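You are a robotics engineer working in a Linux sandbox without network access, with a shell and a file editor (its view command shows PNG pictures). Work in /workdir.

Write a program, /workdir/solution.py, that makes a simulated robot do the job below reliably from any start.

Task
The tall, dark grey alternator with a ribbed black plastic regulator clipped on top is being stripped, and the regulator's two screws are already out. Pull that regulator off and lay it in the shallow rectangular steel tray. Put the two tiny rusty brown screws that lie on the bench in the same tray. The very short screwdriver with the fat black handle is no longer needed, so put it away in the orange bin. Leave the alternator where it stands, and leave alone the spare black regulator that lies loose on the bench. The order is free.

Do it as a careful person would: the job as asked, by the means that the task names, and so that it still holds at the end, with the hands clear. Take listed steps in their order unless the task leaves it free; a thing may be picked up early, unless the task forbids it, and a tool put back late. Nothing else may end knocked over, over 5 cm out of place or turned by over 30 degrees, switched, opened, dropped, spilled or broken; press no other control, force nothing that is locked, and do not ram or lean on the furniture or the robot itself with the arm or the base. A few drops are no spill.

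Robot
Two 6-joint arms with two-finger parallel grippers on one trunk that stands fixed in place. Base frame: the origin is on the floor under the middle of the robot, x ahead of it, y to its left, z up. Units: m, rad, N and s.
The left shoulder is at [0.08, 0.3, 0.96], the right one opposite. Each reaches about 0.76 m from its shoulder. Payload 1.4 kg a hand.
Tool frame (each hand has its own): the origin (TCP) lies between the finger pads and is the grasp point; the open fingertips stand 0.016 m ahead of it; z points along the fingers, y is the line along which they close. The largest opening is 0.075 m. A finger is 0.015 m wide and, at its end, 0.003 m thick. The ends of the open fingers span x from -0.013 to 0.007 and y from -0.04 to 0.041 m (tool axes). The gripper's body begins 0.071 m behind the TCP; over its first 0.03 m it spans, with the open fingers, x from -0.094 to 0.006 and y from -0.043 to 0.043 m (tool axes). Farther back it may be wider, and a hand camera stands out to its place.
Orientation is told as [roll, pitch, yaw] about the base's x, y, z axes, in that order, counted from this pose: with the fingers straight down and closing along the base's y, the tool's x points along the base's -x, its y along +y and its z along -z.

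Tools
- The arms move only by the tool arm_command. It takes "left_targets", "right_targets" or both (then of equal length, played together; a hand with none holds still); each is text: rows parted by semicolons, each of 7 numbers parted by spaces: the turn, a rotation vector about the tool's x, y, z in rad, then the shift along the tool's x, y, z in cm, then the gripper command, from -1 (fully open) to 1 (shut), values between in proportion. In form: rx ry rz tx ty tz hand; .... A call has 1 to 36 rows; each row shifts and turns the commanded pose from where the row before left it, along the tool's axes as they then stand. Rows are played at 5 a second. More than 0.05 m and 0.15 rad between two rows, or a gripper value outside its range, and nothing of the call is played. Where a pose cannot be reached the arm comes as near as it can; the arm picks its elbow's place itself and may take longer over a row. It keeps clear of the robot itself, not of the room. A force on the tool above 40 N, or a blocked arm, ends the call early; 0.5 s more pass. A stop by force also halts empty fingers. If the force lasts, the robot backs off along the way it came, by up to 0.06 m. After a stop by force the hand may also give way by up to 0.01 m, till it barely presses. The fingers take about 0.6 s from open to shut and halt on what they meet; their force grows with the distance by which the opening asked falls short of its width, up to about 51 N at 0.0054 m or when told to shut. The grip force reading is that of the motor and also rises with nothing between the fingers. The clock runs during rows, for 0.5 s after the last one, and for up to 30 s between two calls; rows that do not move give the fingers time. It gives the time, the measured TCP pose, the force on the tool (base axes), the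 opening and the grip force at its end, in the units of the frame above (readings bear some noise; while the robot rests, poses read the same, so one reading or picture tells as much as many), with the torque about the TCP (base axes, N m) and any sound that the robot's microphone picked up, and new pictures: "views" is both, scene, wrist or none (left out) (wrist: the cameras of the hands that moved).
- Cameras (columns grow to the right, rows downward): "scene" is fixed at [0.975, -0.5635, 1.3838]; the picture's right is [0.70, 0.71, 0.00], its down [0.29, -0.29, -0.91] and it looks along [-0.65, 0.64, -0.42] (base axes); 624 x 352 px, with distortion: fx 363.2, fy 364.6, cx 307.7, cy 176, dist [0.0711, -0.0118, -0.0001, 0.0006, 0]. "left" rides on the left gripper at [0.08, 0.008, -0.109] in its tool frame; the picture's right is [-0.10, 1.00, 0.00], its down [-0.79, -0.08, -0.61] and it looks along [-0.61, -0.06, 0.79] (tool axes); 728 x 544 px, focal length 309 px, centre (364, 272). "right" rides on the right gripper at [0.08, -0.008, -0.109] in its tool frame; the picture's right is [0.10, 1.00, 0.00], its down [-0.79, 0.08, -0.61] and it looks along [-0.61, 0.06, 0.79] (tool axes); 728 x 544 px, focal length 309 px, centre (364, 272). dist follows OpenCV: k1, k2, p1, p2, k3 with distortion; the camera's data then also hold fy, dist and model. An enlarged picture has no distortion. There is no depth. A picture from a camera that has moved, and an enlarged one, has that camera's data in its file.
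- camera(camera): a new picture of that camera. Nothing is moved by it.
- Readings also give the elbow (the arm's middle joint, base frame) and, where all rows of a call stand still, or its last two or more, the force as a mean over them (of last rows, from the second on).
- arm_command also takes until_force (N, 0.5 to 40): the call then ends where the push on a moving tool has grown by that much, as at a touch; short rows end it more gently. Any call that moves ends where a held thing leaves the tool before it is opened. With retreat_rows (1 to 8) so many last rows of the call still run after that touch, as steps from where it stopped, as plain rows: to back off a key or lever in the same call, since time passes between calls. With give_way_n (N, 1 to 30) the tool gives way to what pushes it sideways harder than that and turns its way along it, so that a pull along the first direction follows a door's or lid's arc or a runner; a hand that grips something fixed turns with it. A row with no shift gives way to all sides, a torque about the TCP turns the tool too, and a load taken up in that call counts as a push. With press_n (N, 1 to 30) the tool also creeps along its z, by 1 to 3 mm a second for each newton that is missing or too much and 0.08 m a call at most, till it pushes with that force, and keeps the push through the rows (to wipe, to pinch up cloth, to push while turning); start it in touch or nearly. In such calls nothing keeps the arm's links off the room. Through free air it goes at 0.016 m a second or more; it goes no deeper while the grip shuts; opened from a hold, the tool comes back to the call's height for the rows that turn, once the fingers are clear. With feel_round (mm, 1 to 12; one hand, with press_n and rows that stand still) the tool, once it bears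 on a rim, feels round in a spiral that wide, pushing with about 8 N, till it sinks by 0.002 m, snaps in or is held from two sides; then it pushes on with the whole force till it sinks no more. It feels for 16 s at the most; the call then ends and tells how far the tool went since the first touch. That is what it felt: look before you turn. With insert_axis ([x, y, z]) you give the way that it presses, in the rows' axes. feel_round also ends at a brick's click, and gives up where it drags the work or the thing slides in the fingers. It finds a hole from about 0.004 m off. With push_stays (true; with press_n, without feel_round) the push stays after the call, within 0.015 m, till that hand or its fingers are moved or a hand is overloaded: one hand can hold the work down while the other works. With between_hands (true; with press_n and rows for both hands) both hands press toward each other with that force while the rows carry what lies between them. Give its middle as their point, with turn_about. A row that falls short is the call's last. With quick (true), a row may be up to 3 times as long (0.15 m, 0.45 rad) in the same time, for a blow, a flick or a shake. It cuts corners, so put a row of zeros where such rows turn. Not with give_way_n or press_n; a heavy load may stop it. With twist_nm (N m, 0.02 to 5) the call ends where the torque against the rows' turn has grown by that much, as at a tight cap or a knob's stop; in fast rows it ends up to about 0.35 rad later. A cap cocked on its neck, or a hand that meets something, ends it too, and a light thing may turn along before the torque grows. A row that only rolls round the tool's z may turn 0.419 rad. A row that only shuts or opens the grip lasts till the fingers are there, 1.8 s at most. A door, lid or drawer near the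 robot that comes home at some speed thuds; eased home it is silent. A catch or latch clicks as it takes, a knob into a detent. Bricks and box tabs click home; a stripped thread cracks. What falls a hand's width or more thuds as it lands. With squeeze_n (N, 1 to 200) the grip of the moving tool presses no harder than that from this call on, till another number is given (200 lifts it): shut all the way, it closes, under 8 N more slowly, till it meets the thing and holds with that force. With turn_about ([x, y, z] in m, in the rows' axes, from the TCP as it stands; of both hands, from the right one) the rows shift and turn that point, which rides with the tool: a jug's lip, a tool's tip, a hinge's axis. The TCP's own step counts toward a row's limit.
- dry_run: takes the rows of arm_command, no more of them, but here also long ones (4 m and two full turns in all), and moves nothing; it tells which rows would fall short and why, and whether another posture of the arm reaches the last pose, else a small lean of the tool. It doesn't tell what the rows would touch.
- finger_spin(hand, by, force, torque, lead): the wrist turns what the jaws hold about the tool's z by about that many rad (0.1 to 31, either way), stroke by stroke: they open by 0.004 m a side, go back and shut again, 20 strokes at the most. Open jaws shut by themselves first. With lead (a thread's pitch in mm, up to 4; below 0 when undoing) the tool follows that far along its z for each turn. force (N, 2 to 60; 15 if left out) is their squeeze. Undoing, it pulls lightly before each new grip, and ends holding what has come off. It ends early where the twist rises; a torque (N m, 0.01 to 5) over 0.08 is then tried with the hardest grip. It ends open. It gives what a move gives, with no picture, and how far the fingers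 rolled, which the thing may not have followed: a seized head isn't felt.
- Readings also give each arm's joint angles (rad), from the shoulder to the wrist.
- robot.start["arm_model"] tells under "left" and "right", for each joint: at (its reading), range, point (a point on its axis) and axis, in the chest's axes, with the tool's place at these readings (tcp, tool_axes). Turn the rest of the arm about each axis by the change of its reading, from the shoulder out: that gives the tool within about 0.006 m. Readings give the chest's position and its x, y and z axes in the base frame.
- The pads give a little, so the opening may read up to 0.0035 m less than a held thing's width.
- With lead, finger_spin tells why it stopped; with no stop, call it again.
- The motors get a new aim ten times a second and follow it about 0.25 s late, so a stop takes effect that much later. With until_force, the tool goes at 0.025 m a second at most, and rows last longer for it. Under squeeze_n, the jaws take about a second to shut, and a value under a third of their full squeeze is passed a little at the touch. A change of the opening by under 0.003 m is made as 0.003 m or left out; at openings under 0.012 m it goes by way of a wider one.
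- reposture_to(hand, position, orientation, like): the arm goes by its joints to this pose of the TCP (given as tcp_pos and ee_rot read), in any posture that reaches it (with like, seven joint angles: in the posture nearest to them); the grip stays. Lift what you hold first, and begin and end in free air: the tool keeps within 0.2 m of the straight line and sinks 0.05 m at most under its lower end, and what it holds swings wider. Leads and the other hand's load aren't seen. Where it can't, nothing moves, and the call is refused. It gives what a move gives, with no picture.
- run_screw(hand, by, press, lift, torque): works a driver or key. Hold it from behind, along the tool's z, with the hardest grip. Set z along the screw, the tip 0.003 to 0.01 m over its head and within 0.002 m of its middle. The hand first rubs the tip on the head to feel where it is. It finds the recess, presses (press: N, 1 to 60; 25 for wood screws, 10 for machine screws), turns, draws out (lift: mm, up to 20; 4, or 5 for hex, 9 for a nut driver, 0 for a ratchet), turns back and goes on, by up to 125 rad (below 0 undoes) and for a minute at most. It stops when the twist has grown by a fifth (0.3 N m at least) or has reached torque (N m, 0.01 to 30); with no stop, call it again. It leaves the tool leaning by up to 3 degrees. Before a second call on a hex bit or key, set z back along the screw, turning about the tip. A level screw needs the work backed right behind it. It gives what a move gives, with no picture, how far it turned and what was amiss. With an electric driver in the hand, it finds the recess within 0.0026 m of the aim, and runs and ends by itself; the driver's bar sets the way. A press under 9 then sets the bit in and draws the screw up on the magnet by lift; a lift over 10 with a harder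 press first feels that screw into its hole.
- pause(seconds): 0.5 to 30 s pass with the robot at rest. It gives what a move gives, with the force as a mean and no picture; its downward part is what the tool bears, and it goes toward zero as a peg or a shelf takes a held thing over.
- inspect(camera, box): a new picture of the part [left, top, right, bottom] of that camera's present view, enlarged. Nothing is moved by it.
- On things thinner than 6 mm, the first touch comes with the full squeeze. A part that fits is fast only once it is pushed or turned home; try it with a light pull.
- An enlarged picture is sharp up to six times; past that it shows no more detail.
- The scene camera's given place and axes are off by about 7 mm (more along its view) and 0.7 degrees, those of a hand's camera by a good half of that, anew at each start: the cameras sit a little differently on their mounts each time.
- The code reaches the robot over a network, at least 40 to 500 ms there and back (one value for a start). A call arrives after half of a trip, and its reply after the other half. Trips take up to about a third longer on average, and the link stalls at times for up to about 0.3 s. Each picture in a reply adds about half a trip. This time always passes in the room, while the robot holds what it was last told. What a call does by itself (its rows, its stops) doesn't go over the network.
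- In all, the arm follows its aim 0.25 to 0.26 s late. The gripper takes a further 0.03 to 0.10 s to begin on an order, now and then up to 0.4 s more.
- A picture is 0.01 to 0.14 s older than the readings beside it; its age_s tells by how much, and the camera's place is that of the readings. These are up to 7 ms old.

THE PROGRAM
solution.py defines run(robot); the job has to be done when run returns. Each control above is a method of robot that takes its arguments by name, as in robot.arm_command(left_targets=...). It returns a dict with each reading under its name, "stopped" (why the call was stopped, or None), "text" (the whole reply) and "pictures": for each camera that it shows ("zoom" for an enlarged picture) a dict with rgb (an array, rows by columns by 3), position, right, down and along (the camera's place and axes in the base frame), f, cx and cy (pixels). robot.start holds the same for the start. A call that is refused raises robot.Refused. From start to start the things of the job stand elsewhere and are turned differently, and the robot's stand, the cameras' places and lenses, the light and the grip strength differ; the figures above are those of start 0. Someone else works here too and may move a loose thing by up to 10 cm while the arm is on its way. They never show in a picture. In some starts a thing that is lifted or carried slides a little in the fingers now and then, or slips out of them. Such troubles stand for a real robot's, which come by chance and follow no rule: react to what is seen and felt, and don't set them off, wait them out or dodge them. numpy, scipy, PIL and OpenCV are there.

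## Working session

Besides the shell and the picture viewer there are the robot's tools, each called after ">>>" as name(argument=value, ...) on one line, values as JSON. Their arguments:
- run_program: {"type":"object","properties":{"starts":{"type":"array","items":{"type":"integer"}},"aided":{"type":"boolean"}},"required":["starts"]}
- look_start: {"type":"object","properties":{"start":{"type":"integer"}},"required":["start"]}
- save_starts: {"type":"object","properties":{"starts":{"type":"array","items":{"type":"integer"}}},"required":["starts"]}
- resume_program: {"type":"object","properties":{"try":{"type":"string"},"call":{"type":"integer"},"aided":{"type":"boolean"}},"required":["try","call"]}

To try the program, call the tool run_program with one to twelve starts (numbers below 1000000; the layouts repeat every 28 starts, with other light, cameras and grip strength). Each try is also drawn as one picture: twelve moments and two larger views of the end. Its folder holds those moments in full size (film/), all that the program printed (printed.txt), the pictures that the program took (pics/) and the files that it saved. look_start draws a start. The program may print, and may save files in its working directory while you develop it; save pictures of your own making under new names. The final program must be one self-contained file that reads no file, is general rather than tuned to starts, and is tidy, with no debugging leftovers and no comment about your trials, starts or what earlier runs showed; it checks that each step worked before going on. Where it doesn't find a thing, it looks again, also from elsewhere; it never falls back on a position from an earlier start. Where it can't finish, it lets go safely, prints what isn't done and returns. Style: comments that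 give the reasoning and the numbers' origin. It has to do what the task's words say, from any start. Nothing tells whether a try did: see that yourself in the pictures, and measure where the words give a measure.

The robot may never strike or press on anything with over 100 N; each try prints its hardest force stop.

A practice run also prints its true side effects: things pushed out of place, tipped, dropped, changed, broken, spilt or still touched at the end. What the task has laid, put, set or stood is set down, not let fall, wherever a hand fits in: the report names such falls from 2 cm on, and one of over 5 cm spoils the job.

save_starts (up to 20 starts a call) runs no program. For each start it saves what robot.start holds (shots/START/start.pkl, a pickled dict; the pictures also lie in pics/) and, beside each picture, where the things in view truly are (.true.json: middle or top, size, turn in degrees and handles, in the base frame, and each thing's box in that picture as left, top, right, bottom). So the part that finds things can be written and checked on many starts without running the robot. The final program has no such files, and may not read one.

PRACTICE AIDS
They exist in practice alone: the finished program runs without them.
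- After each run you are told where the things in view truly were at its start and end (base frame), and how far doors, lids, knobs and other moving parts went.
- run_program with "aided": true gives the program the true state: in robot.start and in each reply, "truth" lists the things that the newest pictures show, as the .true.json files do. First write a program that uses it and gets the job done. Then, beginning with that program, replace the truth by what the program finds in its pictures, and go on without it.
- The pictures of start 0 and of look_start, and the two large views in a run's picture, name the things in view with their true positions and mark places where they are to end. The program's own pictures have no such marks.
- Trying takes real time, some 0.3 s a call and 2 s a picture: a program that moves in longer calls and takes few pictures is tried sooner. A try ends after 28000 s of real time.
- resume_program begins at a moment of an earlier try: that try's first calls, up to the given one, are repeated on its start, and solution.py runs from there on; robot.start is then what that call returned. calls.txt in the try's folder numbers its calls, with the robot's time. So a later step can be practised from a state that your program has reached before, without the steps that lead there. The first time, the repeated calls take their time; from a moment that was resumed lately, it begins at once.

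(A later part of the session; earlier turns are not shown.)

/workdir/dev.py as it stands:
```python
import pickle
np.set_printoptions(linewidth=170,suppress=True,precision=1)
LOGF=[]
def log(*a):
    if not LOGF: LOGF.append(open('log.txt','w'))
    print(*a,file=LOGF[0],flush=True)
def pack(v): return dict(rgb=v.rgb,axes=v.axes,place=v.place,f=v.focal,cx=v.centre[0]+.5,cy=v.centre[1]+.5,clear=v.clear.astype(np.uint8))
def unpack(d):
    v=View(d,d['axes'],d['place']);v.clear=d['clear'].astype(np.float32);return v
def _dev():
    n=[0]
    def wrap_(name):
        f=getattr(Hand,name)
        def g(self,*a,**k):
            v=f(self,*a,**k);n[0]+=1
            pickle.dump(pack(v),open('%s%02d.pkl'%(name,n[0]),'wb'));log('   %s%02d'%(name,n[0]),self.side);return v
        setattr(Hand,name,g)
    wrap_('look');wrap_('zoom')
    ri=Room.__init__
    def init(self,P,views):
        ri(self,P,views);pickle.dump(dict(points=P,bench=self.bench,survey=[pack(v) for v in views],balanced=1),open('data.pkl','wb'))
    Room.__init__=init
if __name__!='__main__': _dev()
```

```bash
            for form in forms:
                for pose in form.find(views, around(lead), self.room)[:1] if views else ():
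                    self.room.note(form, pose)
                    return form
        raise Trouble(f"the {forms[0].name} was not found")

    def confirm(self, hand, thing):
        """A last look from the start of the way in: is the thing still there? So flat a view tells
        little of a small thing's distance, so it only corrects the pose sideways."""
        view, pose = hand.look(), self.room.poses[thing]
        if isinstance(thing, Container):
            found = thing.find([view], around(pose, 0.2), self.room)
            if found and alike(found[0], pose, 0.008):
                self.room.note(thing, found[0])
                return True
            return False
        for box in (TRAY, BIN):
            found = box.find([view], around(self.room.poses[box], 0.2), self.room, proof=2)
            if found and not alike(found[0], self.room.poses[box], 0.012):
                return False
        view = hand.zoom(view, pose[:3], 0.05) if thing is SEATED or thing in SCREWS else view
        ray = unit(pose[:3] - view.place)
        across = unit(np.cross(ray, UP))
        for seen in thing.find([view], around(pose, 0.08), self.room, proof=0.6):
            miss = seen[:3] - pose[:3]
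            if np.linalg.norm(np.cross(miss, ray)) < 0.007 and np.linalg.norm(miss) < 0.02:
                log('   sideways %.1f' % (miss @ across * 1e3))
                self.room.note(thing, pose + np.r_[miss @ across * across, 0])
                return True
        return False

    def approach(self, hand, thing, plan, way_in):
        """Go to the start of the way in, and again if things have moved; returns the stance."""
        for _ in range(4):
            before = dict(self.room.poses)
            stance = plan()
            if stance is None:
                raise Trouble(f"the {hand.side} hand finds no room at the {thing.name}")
            self.travel(hand, way_in(stance))
            if not self.confirm(hand, thing):
                self.locate([thing])
                if not all(alike(before[t], self.room.poses[t], 0.008) for t in (thing, TRAY, BIN)):
                    continue
                self.park(but=hand)
                self.travel(hand, way_in(stance))
            return moved_along(stance, before[thing], self.room.poses[thing])
        raise Trouble(f"the {thing.name} does not keep still")

    # ------------------------------------------------------------ picking up and laying down

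    def grasp(self, hand, form):
        pose = self.room.poses[form]
        return self.room.best_stance([hand], form.grasps(pose, bearing(hand, pose)),
                                     gripper_points(form.opening), form.way_in, but=form)

    def pick(self, hand, part, form):
        self.park(but=hand)
        hand.set_opening(form.opening)
        stance = self.approach(hand, form, lambda: self.grasp(hand, form), form.way_in)
        top = form.way_in(stance)
        if np.abs(self.go_in(hand, stance, top)).max() > 0.006:
            trouble = "met something"
        else:
            hand.set_opening(0, squeeze_n=form.squeeze)
            log('  grip %.1f' % (hand.reading.opening * 1e3), hand.reading.force)
            trouble = f"shut to {hand.reading.opening / MM:.1f} mm"
            if form.widths[0] < hand.reading.opening < form.widths[1]:
                hand.load = Load(part, placed(form.body, self.room.poses[form]), hand.stance)
                self.room.posts.pop(part, None)
                stopped = hand.move(top, 0.025 if form is SEATED else 0.05)["stopped"]
                log('   lift', (hand.stance - top)[:3] * 1e3, '%.1f' % (hand.reading.opening * 1e3), hand.reading.force)
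                if stopped:
                    hand.set_opening(0)
                self.check_hold(hand)
                if distance(hand.stance[:3], top[:3]) < 0.02:
                    return
                hand.load, trouble = None, "could not lift"
            hand.set_opening(form.opening)
        self.step(hand, top, 0.05)
        raise Trouble(f"the fingers {trouble} at the {form.name}")

    def let_go(self, hand, stance, top):
        """Lower the load till it rests, open a little, and draw back."""
        if self.go_in(hand, stance, top)[2] < -0.02:
            self.step(hand, top, 0.05)
            raise Trouble(f"the {hand.load.part.name} met something on its way down")
        self.room.note(hand.load.part, hand.load.pose_below(hand.stance, self.room.bench))
        hand.load = None
        hand.set_opening(min(hand.reading.opening + SPARE, WIDEST))
        self.step(hand, top, 0.05)

    def leans(self, load):
        """Options (cost, lean) to lay a load down; at another lean it lands on one end."""
        return [(0.012 * abs(change), load.lean + change) for change in np.arange(-30, 16, 5) * DEG
                if load.lean + change > 0]

    def lay_in(self, hand, box):
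        def way_in(stance):
            return raised(stance, box.height + CLEAR + DROOP)

        def plan():
            pose, floor = self.room.poses[box], self.room.bench + box.floor
            options = [(cost + more, hand.load.resting(*placed([(x, y, 0)], pose)[0, :2], floor,
                                                       pose[3] + heading, lean))
                       for cost, x, y, heading in hand.load.part.places
                       for more, lean in self.leans(hand.load)]
            shape = self.shape(hand, hand.reading.opening + SPARE)
            return self.room.best_stance([hand], options, shape, way_in)

        stance = self.approach(hand, box, plan, way_in)
        self.let_go(hand, stance, way_in(stance))

    def free_places(self, load, toward):
        """Options (cost, stance) to lay a load on bare bench, well away from its edge."""
        room, chart, options = self.room, Chart((0.3, -0.3), (0.62, 0.3), 2 * MM), []
        bare = room.bare_bench(chart)
        footprint = grid(np.arange(-15, 40, 3), np.arange(-24, 25, 3), (0,)) * MM
        for heading in np.arange(-50, 51, 10) * DEG:
            covered = 1 - chart.correlate(bare, placed(footprint, [0, 0, 0, heading]), 1 / len(footprint))
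            for i, j in np.argwhere(covered[::2, ::2] < 0.08) * 2:
                point = np.r_[chart.xy[i, j], room.bench]
                inland = room.inland(point)
                if inland > 0.016 and all(outside_box(point, room.poses[box], box.size) > 0
                                          for box in (TRAY, BIN)):
                    cost = (0.05 * covered[i, j] + 0.002 * abs(heading) + 0.3 * max(0, 0.03 - inland)
                            + 0.05 * distance(point[:2], toward[:2]))
                    options += [(cost + 0.01 * abs(lean - load.lean), load.resting(*point, heading, lean))
                                for lean in np.array([26, 32, 38, 44]) * DEG]
        return options

    def lay_on_bench(self, hands, toward):
        """The first hand lays its load where all these hands reach it."""
        hand, part = hands[0], hands[0].load.part
        for _ in range(3):
            stance = self.room.best_stance(hands, self.free_places(hand.load, toward),
                                           self.shape(hand, part.opening), part.way_in)
            if stance is None:
                break
            self.travel(hand, part.way_in(stance))
            view = hand.look()
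            moved = [box for box in (TRAY, BIN)
                     for pose in box.find([view], around(self.room.poses[box], 0.2), self.room, 2)[:1]
                     if not alike(pose, self.room.poses[box], 0.012)]
            if not moved:
                return self.let_go(hand, stance, part.way_in(stance))
            self.locate(moved[:1])
        raise Trouble(f"there is no free place for the {part.name}")

    # ------------------------------------------------------------ the steps

    def advance(self, part):
        """Look where the part is and bring it one stage on; True once it is seen in its place."""
        taker = min(self.hands, key=lambda h: distance(h.chain.shoulder, self.room.poses[part.box][:3]))
        hand = next((hand for hand in self.hands if hand.load is not None), None)
        if hand is None:
            pulled = [part] if part in self.room.poses else []
            form = self.locate(pulled + [SEATED] if part is REGULATOR else [part])
            if form is part and self.room.holds(part.box, part):
                return True
            hand = next((hand for hand in sorted(self.hands, key=lambda h: h is not taker)
                         if self.grasp(hand, form) is not None), None)
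            if hand is None:
                raise Trouble(f"no hand gets at the {form.name}")
            self.pick(hand, part, form)
        if hand is taker:
            self.lay_in(hand, part.box)
        else:  # neither arm reaches both ends of the bench
            self.lay_on_bench([hand, taker], self.room.poses[part.box])
        return False

    def put_away(self, part):
        """Returns None when it is done, or else what stood in the way."""
        trouble = None
        for _ in range(ATTEMPTS):
            log('==', part.name)
            try:
                if self.advance(part):
                    return None
            except Trouble as new:
                log('TROUBLE', new)
                if str(new) == str(trouble) and "slipped" not in str(new):
                    break
                trouble = new
        return trouble or "it was not seen there"


SPARE = 0.010


def run(robot):
    job = Job(robot)
    job.prepare()
    for part in (*SCREWS, SCREWDRIVER, REGULATOR):
        trouble = job.put_away(part)
        if trouble:
            print(f"Not done: the {part.name} is not in the {part.box.name}: {trouble}.")
    job.park()
EOF
python3 - <<'EOF'
s=open('/workdir/dev.py').read()
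a=s.index('    c=calibrate')
s=s[:a]+'''    ri=Room.__init__
    def init(self,P,views):
        ri(self,P,views);pickle.dump(dict(points=P,bench=self.bench,survey=[pack(v) for v in views],balanced=1),open('data.pkl','wb'))
    Room.__init__=init
if __name__!='__main__': _dev()
'''
a=s.index('    snd=Hand.send');b=s.index('    ri=Room')
s=s[:a]+s[b:]
open('/workdir/dev.py','w').write(s)
EOF
cat > dry.py <<'EOF'
# offline check of planning with a kinematic stand-in for the robot
exec(open('load.py').read())
def setup(f,s):
    D=pickle.load(open(f,'rb'));rb=fake(s);job=Job(rb);P=D['points'];S=[unpack(v) for v in D['survey']]
    P=P[on_bench(P,MM)]
    if 'balanced' not in D:
        for V in(S[:7],S[7:]):
            c=colour_at(V,P)
            for v in V: v.rgb=np.clip(v.rgb*(c.mean()/c),0,255).astype(np.uint8)
    job.room=Room(P,S)
    for t in (TRAY,BIN,SEATED,SCREWDRIVER,*SCREWS): job.room.note(t,t.find(S,WHOLE_BENCH,job.room,.7)[0])
    for h,m in zip(job.hands,(-1,1)):
        h.home=np.r_[.35,-.3*m,1.07,0,22*DEG];h.move(h.home)
    return job
def move(self,stance,speed=0,**o):
    ax=tool_axes(stance);a=self.chain.inverse(stance[:3]-ax@TIP,ax,self.reading.angles)
    if a is None: raise Trouble('no reach')
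    self.reading.angles=a;self._st=np.array(stance);return {'stopped':None}
def stub():
    Hand.move=move;Hand.stance=property(lambda s:s._st);Hand.creep=lambda s,st:(move(s,st),np.zeros(3))[1]
    def so(s,o,**k): s.reading.opening=o if o else W[0]
    Hand.set_opening=so;Hand.look=lambda s:1;Hand.zoom=lambda *a:None
    Job.confirm=lambda s,h,t:True
W=[0]
def nofind(): Thing.find=lambda s,v,a,room,proof=1:[room.poses[s]] if s in room.poses else []
if __name__=='__main__':
  stub();s=int(sys.argv[1]);job=setup(sorted(glob.glob(f'runs/*_start{s}/data.pkl'))[-1],s);nofind()
  for w,p in zip((.009,.009,.026,.04),(*SCREWS,SCREWDRIVER,REGULATOR)):
    W[0]=w;t0=time.time();print(job.put_away(p));print('time %.1f'%(time.time()-t0))
  job.park()
EOF
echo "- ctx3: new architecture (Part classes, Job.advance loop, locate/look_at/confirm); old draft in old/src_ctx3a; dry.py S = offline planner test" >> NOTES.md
python3 dry.py 3 | sed 's/\[0. 0. 0.\].*//; s/  */ /g; s/array//' | cut -c1-140
```

```text
 find steel tray 14 0.33 [607. -77.2 895.2] 0.2 | 0.23 [584. -77.7 895.2] 0.0 | 0.19 [548.3 -77.2 895.2] -0.5
 find orange bin 14 0.26 [ 585. -201.2 944.2] -0.5 | 0.16 [ 621.5 -200.7 944.2] -0.5 | 0.14 [ 512.8 -200.7 944.2] 0.0
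 find regulator on the alternator 14 0.22 [ 585.5 81.3 1014.4] 11.5
 find screwdriver 14 0.75 [625.3 284. 890.2] 0.0 | 0.00 [656.3 219. 890.2] 30.9
 find screw 14 0.86 [519. -2. 882.2] 0.0 | 0.81 [503. -33. 882.2] 0.0 | 0.30 [ 589. -343. 882.2] 0.0
 find screw 14 0.81 [503. -33. 882.2] 0.0 | 0.30 [ 589. -343. 882.2] 0.0 | 0.21 [ 561. -338. 882.2] 0.0
== screw
 stance right (([494. , -51. , 977.4, 63. , 30. ]), 'room 79.9')
 step right [494. -51. 977.4 63. 30. ] 
 stance right (([480. , -27.3, 981.9, 33. , 25. ]), 'room 91.2')
 step right [480. -27.3 981.9 33. 25. ] 
 stance right (([464.1, -4.9, 977.4, 3. , 30. ]), 'room 84.0')
 step right [464.1 -4.9 977.4 3. 30. ] 
 stance right (([521.6, -0.9, 876.2, 23. , 25. ]), 'room 7.1')
 stance right (([521.6, -0.9, 876.2, 23. , 25. ]), 'room 7.1')
 step right [506. -7.5 912.4 23. 25. ] 
 grip 9.0 [-0.7 -0.3 0.7]
 lift 
 stance right (([567.2, -89.4, 880. , 0.2, 30. ]), 'room 14.0')
 step right [567.2 -89.4 923. 0.2 30. ] 
 step right [567.2 -89.4 923. 0.2 30. ] 
== screw
 stance right (([509.5, -82.4, 977.4, -7.3, 30. ]), 'room 64.1')
 step right [509.5 -82.4 977.4 -7.3 30. ] 
 stance right (([ 521.2, -107.4, 981.9, 22.7, 25. ]), 'room 46.6')
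 step right [ 521.2 -107.4 981.9 22.7 25. ] 
 stance right (([ 521.6, -145.1, 1003.4, 52.7, 30. ]), 'room 56.7')
 step right [ 521.6 -145.1 1003.4 52.7 30. ] 
None
time 2.3
== screw
 stance right (([480.5, -73.7, 981.9, 61.1, 25. ]), 'room 76.3')
 step right [480.5 -73.7 981.9 61.1 25. ] 
 stance right (([463.2, -57. , 981.9, 31.1, 25. ]), 'room 94.5')
 step right [463.2 -57. 981.9 31.1 25. ] 
 stance right (([456.5, -33.9, 981.9, 1.1, 25. ]), 'room 96.8')
 step right [456.5 -33.9 981.9 1.1 25. ] 
 stance right (([505.1, -32.6, 876.2, 11.1, 20. ]), 'room 12.7')
 stance right (([505.1, -32.6, 876.2, 11.1, 20. ]), 'room 12.7')
 step right [491.7 -35.2 913.8 11.1 20. ] 
 grip 9.0 [-0.7 -0.3 0.7]
 lift 
 stance right (([562.7, -56.9, 880.6, 10.2, 30. ]), 'room 8.4')
 step right [562.7 -56.9 923.6 10.2 30. ] 
 step right [562.7 -56.9 923.6 10.2 30. ] 
== screw
 stance right (([505.1, -53.5, 977.4, -4.1, 30. ]), 'room 82.7')
 step right [505.1 -53.5 977.4 -4.1 30. ] 
 stance right (([510.4, -81.5, 977.4, 25.9, 30. ]), 'room 63.8')
 step right [510.4 -81.5 977.4 25.9 30. ] 
 stance right (([ 529.1, -103. , 977.4, 55.9, 30. ]), 'room 48.3')
 step right [ 529.1 -103. 977.4 55.9 30. ] 
None
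time 5.0
== screwdriver
 step right [ 350. -300. 1070. 0. 22.] 
 stance left (([571.5, 317.1, 980.3, -31.6, 35. ]), 'room 70.7')
 step left [571.5 317.1 980.3 -31.6 35. ] 
 stance left (([570.3, 285.6, 985.4, -1.6, 30. ]), 'room 73.9')
 step left [570.3 285.6 985.4 -1.6 30. ] 
 stance left (([569.7, 254. , 980.3, 28.4, 35. ]), 'room 34.5')
 step left [569.7 254. 980.3 28.4 35. ] 
 stance right None
 stance left (([629.5, 284. , 882.2, 0. , 28. ]), 'room 66.4')
 stance left (([629.5, 284. , 882.2, 0. , 28. ]), 'room 66.4')
 route 20 2
 step left [610.7 284. 927.5 0. 28. ] 
 step left [610.7 284. 917.5 0. 28. ] 
 grip 26.0 [ 0.3 0.2 -0.4]
 lift 
 stance left (([522.2, 2.9, 891.6, -10. , 44. ]), 'room 12.4')
 route 140 3
 step left [493.6 134. 919.3 -6.1 37.8] 
 step left [478.4 46.1 920.1 -24. 42.5] 
 step left [494.8 7.7 920.4 -10. 44. ] 
 step left [494.8 7.7 920.4 -10. 44. ] 
== screwdriver
 route 49 2
 step left [483.1 31.4 942.5 -9.2 42.2] 
 step left [ 350. 300. 1070. 0. 22.] 
 stance right (([491.6, -45.3, 985.4, 63.7, 30. ]), 'room 85.0')
 step right [491.6 -45.3 985.4 63.7 30. ] 
 stance right (([470.2, -26.5, 985.4, 33.7, 30. ]), 'room 78.2')
 step right [470.2 -26.5 985.4 33.7 30. ] 
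 stance right (([461.1, 0.5, 985.4, 3.7, 30. ]), 'room 74.8')
 step right [461.1 0.5 985.4 3.7 30. ] 
 stance right (([515.8, 4. , 882.2, -10. , 36. ]), 'room 12.8')
 stance right (([515.8, 4. , 882.2, -10. , 36. ]), 'room 12.8')
 step right [492.7 8.1 914.5 -10. 36. ] 
 grip 26.0 [-0.7 -0.3 0.7]
 lift 
 stance right (([ 568.1, -201.1, 887.9, -0.5, 31. ]), 'room 1.9')
 route 65 2
 step right [ 549.3 -148.8 983.5 -2.9 32.2] 
 step right [ 568.1 -201.1 979.9 -0.5 31. ] 
 step right [ 568.1 -201.1 979.9 -0.5 31. ] 
== screwdriver
 stance right (([ 525. , -186. , 989.9, -19. , 25. ]), 'room 44.9')
 step right [ 525. -186. 989.9 -19. 25. ] 
 stance right (([ 523.4, -210. , 989.9, 11. , 25. ]), 'room 45.2')
 step right [ 523.4 -210. 989.9 11. 25. ] 
 stance right (([ 533.9, -231.6, 989.9, 41. , 25. ]), 'room 43.6')
 step right [ 533.9 -231.6 989.9 41. 25. ] 
None
time 11.2
== regulator
 stance right (([ 546.7, -5.8, 1069.4, 66. , 60. ]), 'room 64.8')
 step right [ 546.7 -5.8 1069.4 66. 60. ] 
 stance right (([ 517.3, 31.8, 1085.1, 36. , 50. ]), 'room 78.7')
 step right [ 517.3 31.8 1085.1 36. 50. ] 
 stance right (([ 490.8, 71.4, 1069.4, 6. , 60. ]), 'room 79.3')
 step right [ 490.8 71.4 1069.4 6. 60. ] 
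 stance right (([ 593.3, 82.8, 1004.4, 11.5, 68. ]), 'room 89.5')
 stance right (([ 593.3, 82.8, 1004.4, 11.5, 68. ]), 'room 89.5')
 step right [ 593.3 82.8 1052.4 11.5 68. ] 
 grip 40.0 [-0.7 -0.3 0.7]
 lift 
 stance right (([616.1, -77.2, 895.9, 0.2, 53. ]), 'room 11.5')
 route 857 3
 step right [ 602.4 18.8 1067. 7. 62. ] 
 step right [ 609.3 -29.2 1053. 3.6 57.5] 
 step right [616.1 -77.2 938.9 0.2 53. ] 
 step right [616.1 -77.2 938.9 0.2 53. ] 
== regulator
 stance right (([ 569. , -147.6, 993.4, 51.5, 40. ]), 'room 47.5')
 step right [ 569. -147.6 993.4 51.5 40. ] 
 stance right (([ 566.3, -100.3, 976.3, 21.5, 35. ]), 'room 37.4')
 step right [ 566.3 -100.3 976.3 21.5 35. ] 
 stance right (([555.1, -66.7, 970.4, -8.5, 40. ]), 'room 55.5')
 step right [555.1 -66.7 970.4 -8.5 40. ] 
None
time 7.2
 step right [ 350. -300. 1070. 0. 22.] 
```

```bash
cd /workdir && ls && wc -l src/*.py dev.py && cat build.sh
```

```text
ba.py
ba0.pkl
ba1.pkl
ba2.py
ba3.py
build.sh
dev.py
dry.py
e1.py
e2.py
explore_lib.py
fing.py
fing2.py
fitsag.py
kin.py
load.py
m1.py
m2.py
m3.py
m4.py
m5.py
m6.py
m7.py
m8.py
mont.py
mt.py
old
pics
reach.py
runs
shots
solution.py
src
start0
sv.py
t1.py
t2.py
t3.py
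t4.py
t5.py
t6.py
t7.py
t8.py
tab.py
tcal.py
tj.py
v
  148 src/a_geometry.py
   82 src/b_views.py
  187 src/c_hand.py
   98 src/d_calibration.py
   23 src/e_survey.py
   54 src/f_charts.py
  327 src/g_things.py
  148 src/h_room.py
  348 src/i_job.py
   23 dev.py
 1438 total
#!/bin/sh
# dev build: src + dev helpers + extra files
cat src/*.py dev.py "$@" > solution.py
```

```bash
cd /workdir && cat src/a_geometry.py src/b_views.py src/c_hand.py
```

```text
import heapq
import itertools

import cv2
import numpy as np
from scipy.optimize import least_squares
from scipy.sparse import coo_matrix
from scipy.sparse.csgraph import connected_components
from scipy.spatial.transform import Rotation

MM = 0.001
DEG = np.pi / 180
UP = np.array([0.0, 0.0, 1.0])
FINGERS_DOWN = np.diag([-1.0, 1.0, -1.0])  # the tool's axes at roll = pitch = yaw = 0


class Trouble(Exception):
    """A step did not work; the text says what was seen or felt."""


# ---------------------------------------------------------------- geometry

def turn(vector):
    return cv2.Rodrigues(np.asarray(vector, float))[0]


def turn_vector(matrix):
    return Rotation.from_matrix(matrix).as_rotvec()


def nearest_rotation(columns):
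    return Rotation.from_matrix(np.array(columns, float).T).as_matrix()


def unit(vectors):
    return vectors / (np.linalg.norm(vectors, axis=-1, keepdims=True) + 1e-12)


def distance(a, b):
    return float(np.linalg.norm(np.subtract(a, b)))


def wrap(angle, period=2 * np.pi):
    return (angle + period / 2) % period - period / 2


def tool_axes(stance):
    """A stance is [x, y, z, heading, lean]: the fingertips' middle, with the fingers leaning from
    straight down toward a heading. They close level, across it."""
    return turn([0, 0, stance[3]]) @ turn([0, -stance[4], 0]) @ FINGERS_DOWN


def raised(stance, height):
    return stance + np.r_[0, 0, height, 0, 0]


def backed_off(stance, way):
    return stance - np.r_[way * tool_axes(stance)[:, 2], 0, 0]


def placed(points, poses):
    """Points (n, 3) of a thing at each pose [x, y, z, yaw] of (..., 4): gives (..., n, 3)."""
    poses = np.asarray(poses, float)[..., None, :]
    c, s = np.cos(poses[..., 3]), np.sin(poses[..., 3])
    x, y, z = np.asarray(points, float).reshape(-1, 3).T
    return np.stack([c * x - s * y, s * x + c * y, z + 0 * c], -1) + poses[..., :3]


def in_frame(points, pose):
    """The reverse of placed, for one pose."""
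    return (np.asarray(points) - pose[:3]) @ turn([0, 0, pose[3]])


def moved_along(pose, before, now):
    """The pose or stance that is to a thing's new pose what this one was to its old pose."""
    return np.r_[placed(in_frame(pose[:3], before), now)[0], pose[3] + now[3] - before[3], pose[4:]]


def grid(*axes):
    return np.array(list(itertools.product(*axes)), float)


def wedge(first, last):
    """Corners of a block between two level rectangles, each (x from, to, y from, to, z)."""
    return np.array([grid(end[:2], end[2:4], end[4:]) for end in (first, last)]).reshape(8, 3)


def filled(corners, spacing):
    """Points all over a wedge's faces."""
    block = corners.reshape(2, 2, 2, 3)
    lengths = [np.linalg.norm(np.diff(block, axis=i), axis=-1).max() for i in range(3)]
    shares = grid(*[np.linspace(0, 1, 2 + int(length / spacing)) for length in lengths])
    u, v, w = (np.c_[1 - s, s] for s in shares[(shares % 1 == 0).any(1)].T)
    return np.einsum("ni,nj,nk,ijkc->nc", u, v, w, block)


def climb(score, start, steps, rounds=4):
    """Pattern search for the top of score, which rates many candidates at once."""
    best = np.array(start, float)
    moves = np.unique(grid(*[(-s, 0, s) for s in steps]), axis=0)
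    for _ in range(rounds):
        for _ in range(6):
            rating = score(best + moves)
            move = moves[rating.argmax()]
            best = best + move
            if not move.any():
                break
        moves = moves / 2
    return best, float(rating.max())


class Kinematics:
    """An arm's joint chain as robot.start describes it."""

    def __init__(self, model, chest):
        self.joints = [i for i, (low, high) in enumerate(model["range"]) if high > low]
        self.home = np.array(model["at"])[self.joints]
        self.limits = np.array(model["range"])[self.joints]
        self.points = np.array(model["point"])[self.joints] + chest
        self.axes = unit(np.array(model["axis"])[self.joints])
        self.tcp = np.array(model["tcp"]) + chest
        self.tool = nearest_rotation(model["tool_axes"])
        self.shoulder = self.points[0]

    def forward(self, angles):
        """The TCP, the tool's axes, and a point and the axis of each joint."""
        axes, shift, pivots, spins = np.eye(3), np.zeros(3), [], []
        for point, axis, change in zip(self.points, self.axes, angles - self.home):
            pivots.append(axes @ point + shift)
            spins.append(axes @ axis)
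            axes = axes @ turn(axis * change)
            shift = pivots[-1] - axes @ point
        return axes @ self.tcp + shift, axes @ self.tool, np.array(pivots), np.array(spins)

    def inverse(self, position, axes, angles, zeros=0):
        """Joint angles for a pose by damped Newton steps, or None if it is out of reach."""
        lever = 0.2  # about the hand's length: weighs radians against metres
        for _ in range(30):
            tcp, tool, pivots, spins = self.forward(angles)
            miss = np.r_[position - tcp, lever * turn_vector(axes @ tool.T)]
            if np.linalg.norm(miss) < 0.1 * MM:
                return angles
            jacobian = np.c_[np.cross(spins, tcp - pivots), lever * spins].T
            step = jacobian.T @ np.linalg.solve(jacobian @ jacobian.T + 2e-5 * np.eye(6), miss)
            step *= min(1, 0.4 / np.abs(step).max())
            angles = np.clip(angles + step - zeros, *(self.limits + [0.03, -0.03]).T) + zeros
        return None


# ---------------------------------------------------------------- pictures

def edge_field(grey, blur):
    """Edge direction as a doubled-angle vector of length 0..1, so light-to-dark and dark-to-light
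    count alike and clutter averages to zero. On the logarithm, black parts show their edges too."""
    smooth = cv2.GaussianBlur(np.log(grey + 25), (0, 0), blur)
    gx, gy = (cv2.Sobel(smooth, cv2.CV_32F, *d) * blur / 8 for d in ((1, 0), (0, 1)))
    size = np.hypot(gx, gy) + 1e-6
    weight = 1 / (size * (size + 0.06))  # half weight at a step of about 15 %
    return np.dstack([(gx * gx - gy * gy) * weight, 2 * gx * gy * weight])


def sample(image, pixels):
    flat = pixels.reshape(-1, 1, 2).astype(np.float32)
    parts = [cv2.remap(image, flat[i:i + 30000], None, cv2.INTER_LINEAR)  # remap's size limit
             for i in range(0, len(flat), 30000)]
    return np.concatenate(parts).reshape(pixels.shape[:-1] + image.shape[2:])


class View:
    """A hand camera's picture and where it was taken from."""

    def __init__(self, picture, axes, place, balance=1.0):
        self.rgb = np.clip(picture["rgb"][..., :3] * balance + 0.5, 0, 255).astype(np.uint8)
        self.grey = self.rgb.mean(2, dtype=np.float32)
        self.axes, self.place, self.focal = axes, place, picture["f"]
        self.centre = np.array([picture["cx"], picture["cy"]]) - 0.5  # pixel i spans i..i+1
        self.clear = np.ones(self.grey.shape, np.float32)
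        self.fields = {}

    def hide(self, points):
        """Leave out what a convex block in front of the camera covers."""
        outline = cv2.convexHull(np.clip(self.pixels(points), -9999, 9999).astype(np.int32))
        cv2.fillConvexPoly(self.clear, outline, 0)
        cv2.polylines(self.clear, [outline], True, 0, 9)
        self.fields.clear()

    def pixels(self, points):
        local = (points - self.place) @ self.axes
        return local[..., :2] / np.maximum(local[..., 2:], 0.01) * self.focal + self.centre

    def rays(self, pixels):
        flat = (np.asarray(pixels, float) - self.centre) / self.focal
        return unit(np.concatenate([flat, np.ones_like(flat[..., :1])], -1) @ self.axes.T)

    def sees(self, points):
        return sample(self.clear, self.pixels(points))

    def field(self, blur):
        if blur not in self.fields:
            self.fields[blur] = edge_field(self.grey, blur) * self.clear[..., None]
        return self.fields[blur]

    def edge_match(self, points, tangents, blur):
        """For each model point: 1 on a strong edge that runs its way, -1 on one across it."""
        pixels = self.pixels(points)
        du, dv = np.moveaxis(unit(self.pixels(points + 0.1 * MM * tangents) - pixels), -1, 0)
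        field = sample(self.field(blur), pixels)
        return field[..., 0] * (dv * dv - du * du) - field[..., 1] * 2 * du * dv


class Outline:
    """Edges of a model as evenly spaced points with their directions."""

    def __init__(self, lines, spacing):
        points, tangents = [], []
        for line in map(np.array, lines):
            for a, b in zip(line[:-1], line[1:]):
                count = max(1, round(distance(a, b) / spacing))
                points += [a + (b - a) * (i + 0.5) / count for i in range(count)]
                tangents += [unit(b - a)] * count
        self.points, self.tangents = np.array(points), np.array(tangents)

    def match(self, views, poses, blur):
        """Mean edge match of the model at each pose, over the points that the views see."""
        points = placed(self.points, poses)
        tangents = placed(self.tangents, np.asarray(poses) * [0, 0, 0, 1])
        total = sum(v.edge_match(points, tangents, blur).sum(-1) for v in views)
        seen = sum(v.sees(points).sum(-1) for v in views)
        return total / np.maximum(seen, 0.7 * len(self.points))


# ---------------------------------------------------------------- hands

# What the motors cannot read, as hand pictures showed it: the links sag by so many rad per metre
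# of the hand's lever, and trail the motors by a little play.
SAG = np.array([0, 0.029, 0.004, 0.047, 0.013, 0.021])
PLAY = np.array([0.14, 0.04, 0.02, 0, 0.09, 0.04]) * DEG
WIDEST = 0.075
# The fingertips' middle, and the edges of an open finger that its camera sees (tool axes).
TIP = np.array([0.002, 0, 0.016])
FINGER_EDGES = [
    [(7, 38.2, 14.7), (7, 39.3, 14.7), (7, 41.4, 5), (7, 43.4, -8), (7, 47.5, -20),
     (7, 54.1, -35), (7, 60.2, -50)],
    [(-3, 37.5, 16), (-8, 36.9, 8), (-12.9, 36.5, 0), (-20.4, 36.3, -12), (-28.4, 36.4, -25)]]


def gripper_blocks(opening):
    """In tool axes: two fingers and the body behind them, as the task and the pictures give them."""
    half = opening / 2 / MM
    finger = wedge((-3, 7, half, half + 3, 16), (-60, 7, half, half + 29, -56))
    wide = max(43, half + 29)
    body = wedge((-80, 7, -wide, wide, -56), (-94, 7, -wide, wide, -71))
    case = wedge((-94, 7, -wide, wide, -71), (-94, 7, -wide, wide, -105))
    return [part * MM for part in (finger, finger * [1, -1, 1], body, case)]


def gripper_points(opening):
    """The whole hand from its fingertips, with the wrist and the camera on its stalk."""
    behind = [wedge((-80, 15, -45, 45, -105), (-60, 30, -45, 45, -200)) * MM,
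              wedge((7, 92, -22, 22, -98), (7, 102, -22, 22, -135)) * MM]
    return np.concatenate([filled(part, 0.007) for part in gripper_blocks(opening)[:2]]
                          + [filled(part, 0.015) for part in gripper_blocks(opening)[2:] + behind]) - TIP


class Reading:
    """One arm's readings at one moment."""

    def __init__(self, reply, side, chain, before=None):
        self.position = np.array(reply[side + "_tcp_pos"], float)
        self.axes = Rotation.from_euler("xyz", reply[side + "_ee_rot"]).as_matrix() @ FINGERS_DOWN
        self.opening = reply[side + "_opening"]
        self.force = np.array(reply[side + "_ft_force"], float)
        # The pose reads steadier than the joints do, so the angles are refined from it.
        told = np.array(reply[side + "_joint angles"], float)[chain.joints]
        refined = chain.inverse(self.position, self.axes, told)
        self.angles = told if refined is None else refined
        self.slack = np.zeros(6) if before is None else np.clip(
            before.slack - (self.angles - before.angles), -PLAY, PLAY)


class Hand:
    """An arm with its gripper and camera. Poses are true ones, as far as it is calibrated."""

    def __init__(self, robot, side):
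        self.robot, self.side = robot, side
        self.chain = Kinematics(robot.start["arm_model"][side], robot.start["chest position"])
        self.errors = np.zeros(12)  # joint zeros, the arm's foot, the camera's turn on its mount
        self.mount_shift = np.zeros(3)
        self.balance = np.ones(3)  # takes the camera's colour cast out
        self.reading = Reading(robot.start, side, self.chain)
        self.aim = self.reading.position, self.reading.axes
        self.grip = 1 - 2 * min(self.reading.opening / WIDEST, 1)
        self.home = self.load = None

    def bend(self, angles):
        tcp, _, pivots, spins = self.chain.forward(angles)
        weight_at = (tcp + 2 * pivots[4]) / 3
        return self.errors[:6] + SAG * (np.cross(weight_at - pivots, -UP) * spins).sum(1)

    def true_pose(self, reading):
        read = self.chain.forward(reading.angles)
        true = self.chain.forward(reading.angles + self.bend(reading.angles) + reading.slack)
        return (reading.position + true[0] - read[0] + self.errors[6:9],
                true[1] @ read[1].T @ reading.axes)

    @property
    def stance(self):
        position, axes = self.true_pose(self.reading)
        heading = np.arctan2(-axes[0, 1], axes[1, 1])
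        lean = np.arctan2(axes[:2, 2] @ [np.cos(heading), np.sin(heading)], -axes[2, 2])
        return np.r_[position + axes @ TIP, heading, lean]

    def camera_pose(self, picture, reading):
        """The mount's turn is taken about the fingertips, since the camera sees where they are."""
        position, axes = self.true_pose(reading)
        given_axes, given_place = self.given_mount(picture, reading)
        twist = turn(self.errors[9:])
        place = TIP + twist @ (given_place + self.mount_shift - TIP)
        return axes @ twist @ given_axes, position + axes @ place

    @staticmethod
    def given_mount(picture, reading):
        axes = nearest_rotation([picture["right"], picture["down"], picture["along"]])
        return reading.axes.T @ axes, reading.axes.T @ (picture["position"] - reading.position)

    def view(self, picture, reading):
        view = View(picture, *self.camera_pose(picture, reading), self.balance)
        position, axes = self.true_pose(reading)
        for corners in gripper_blocks(reading.opening):
            view.hide(position + corners @ axes.T)
        return view

    def find_fingers(self, shots):
        """Shift the camera on its mount till the open fingers' model lies on their edges, which
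        are the only ones to stay put from picture to picture."""
        lines = [np.array(line) * MM * [1, side, 1] for line in FINGER_EDGES for side in (1, -1)]
        fingers = Outline(lines, 1.5 * MM)
        views = [View(picture, *self.given_mount(picture, reading)) for picture, reading in shots]
        span = np.arange(-12, 12.1, 1.5) * MM  # three times the stated error of the mount
        trials = grid(span, span, span, [0])
        best = trials[fingers.match(views[:3], trials, 2).argmax()]
        best, rating = climb(lambda p: fingers.match(views, p, 1), best, [0.8 * MM] * 3 + [0])
        self.mount_shift = -best[:3]
        return rating

    def motor_pose(self, stance):
        """The pose as the motors would read it with the hand truly in this stance, if in reach."""
        axes = tool_axes(stance)
        angles = self.chain.inverse(stance[:3] - axes @ TIP - self.errors[6:9], axes,
                                    self.reading.angles, self.errors[:6])
        return None if angles is None else self.chain.forward(angles - self.bend(angles))[:2]

    def reaches(self, stance):
        """With room to spare, as the arm gives up a little before it is fully stretched."""
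        outward = unit(backed_off(stance, 0.2)[:3] - self.chain.shoulder)
        return self.motor_pose(stance + np.r_[0.015 * outward, 0, 0]) is not None

    def send(self, position, axes, speed, rest=0, **options):
        """Play straight rows from the commanded pose to this one; returns the reply."""
        (start, now), rows = self.aim, []
        spin = turn_vector(now.T @ axes)
        count = int(np.ceil(max(distance(position, start) / (0.2 * speed),
                                np.linalg.norm(spin) / 0.1, 1)))
        count = min(count, 36 - rest)
        for _ in range(count):
            rows.append([*spin / count, *100 * now.T @ (position - start) / count, self.grip])
            now = now @ turn(spin / count)
        rows += [[0] * 6 + [self.grip]] * rest
        text = "; ".join(" ".join(f"{value:.5f}" for value in row) for row in rows)
        reply = self.robot.arm_command(**{self.side + "_targets": text, "views": "none", **options})
        self.reading = Reading(reply, self.side, self.chain, self.reading)
        self.aim = position, axes
        log("STOPPED", reply["stopped"], reply["clock"]) if reply["stopped"] else None
        # A stop or a row out of reach leaves the command where the arm got to.
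        if reply["stopped"] or distance(position, self.reading.position) > 0.02:
            self.aim = self.reading.position, self.reading.axes
        return reply

    def move(self, stance, speed=0.12, **options):
        target = self.motor_pose(stance)
        if target is None:
            raise Trouble(f"the {self.side} arm does not reach {np.round(stance[:3], 3)}")
        return self.send(*target, speed, **options)

    def creep(self, stance, tolerance=MM):
        """Friction leaves the arm up to 5 mm off: command it further by what is missing. The arm
        is as stiff as 1 N a mm, so with the command 9 mm ahead at most, it meets things gently."""
        still = 0
        for _ in range(8):
            before = self.stance[:3]
            miss = stance[:3] - before
            log('   creep', miss * 1e3, (self.aim[0] - self.reading.position) * 1e3, self.reading.force)
            if np.abs(miss).max() < tolerance or still == 2:
                break
            lead = np.clip(self.aim[0] + 0.9 * miss - self.reading.position, -0.009, 0.009)
            self.send(self.reading.position + lead, self.aim[1], 0.025)
            still = still + 1 if distance(before, self.stance[:3]) < 0.3 * MM else 0
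        return stance[:3] - self.stance[:3]

    def set_opening(self, opening, **options):
        self.grip = 1 - 2 * opening / WIDEST
        self.send(*self.aim, 0.02, rest=3, **options)

    def look(self):
        picture = self.robot.camera(camera=self.side)["pictures"][self.side]
        return self.view(picture, self.reading)

    def zoom(self, view, point, radius):
        """An enlarged picture of what lies round a point that the last view shows."""
        middle = view.pixels(np.asarray(point, float))
        size = np.array(view.grey.shape[::-1])
        half = np.clip(view.focal * radius / distance(point, view.place), 50, 250) * size / size[1]
        middle = np.clip(middle, half, size - half)
        box = [int(edge) for edge in np.r_[middle - half, middle + half]]
        picture = self.robot.inspect(camera=self.side, box=box)["pictures"]["zoom"]
        return self.view(picture, self.reading)
```

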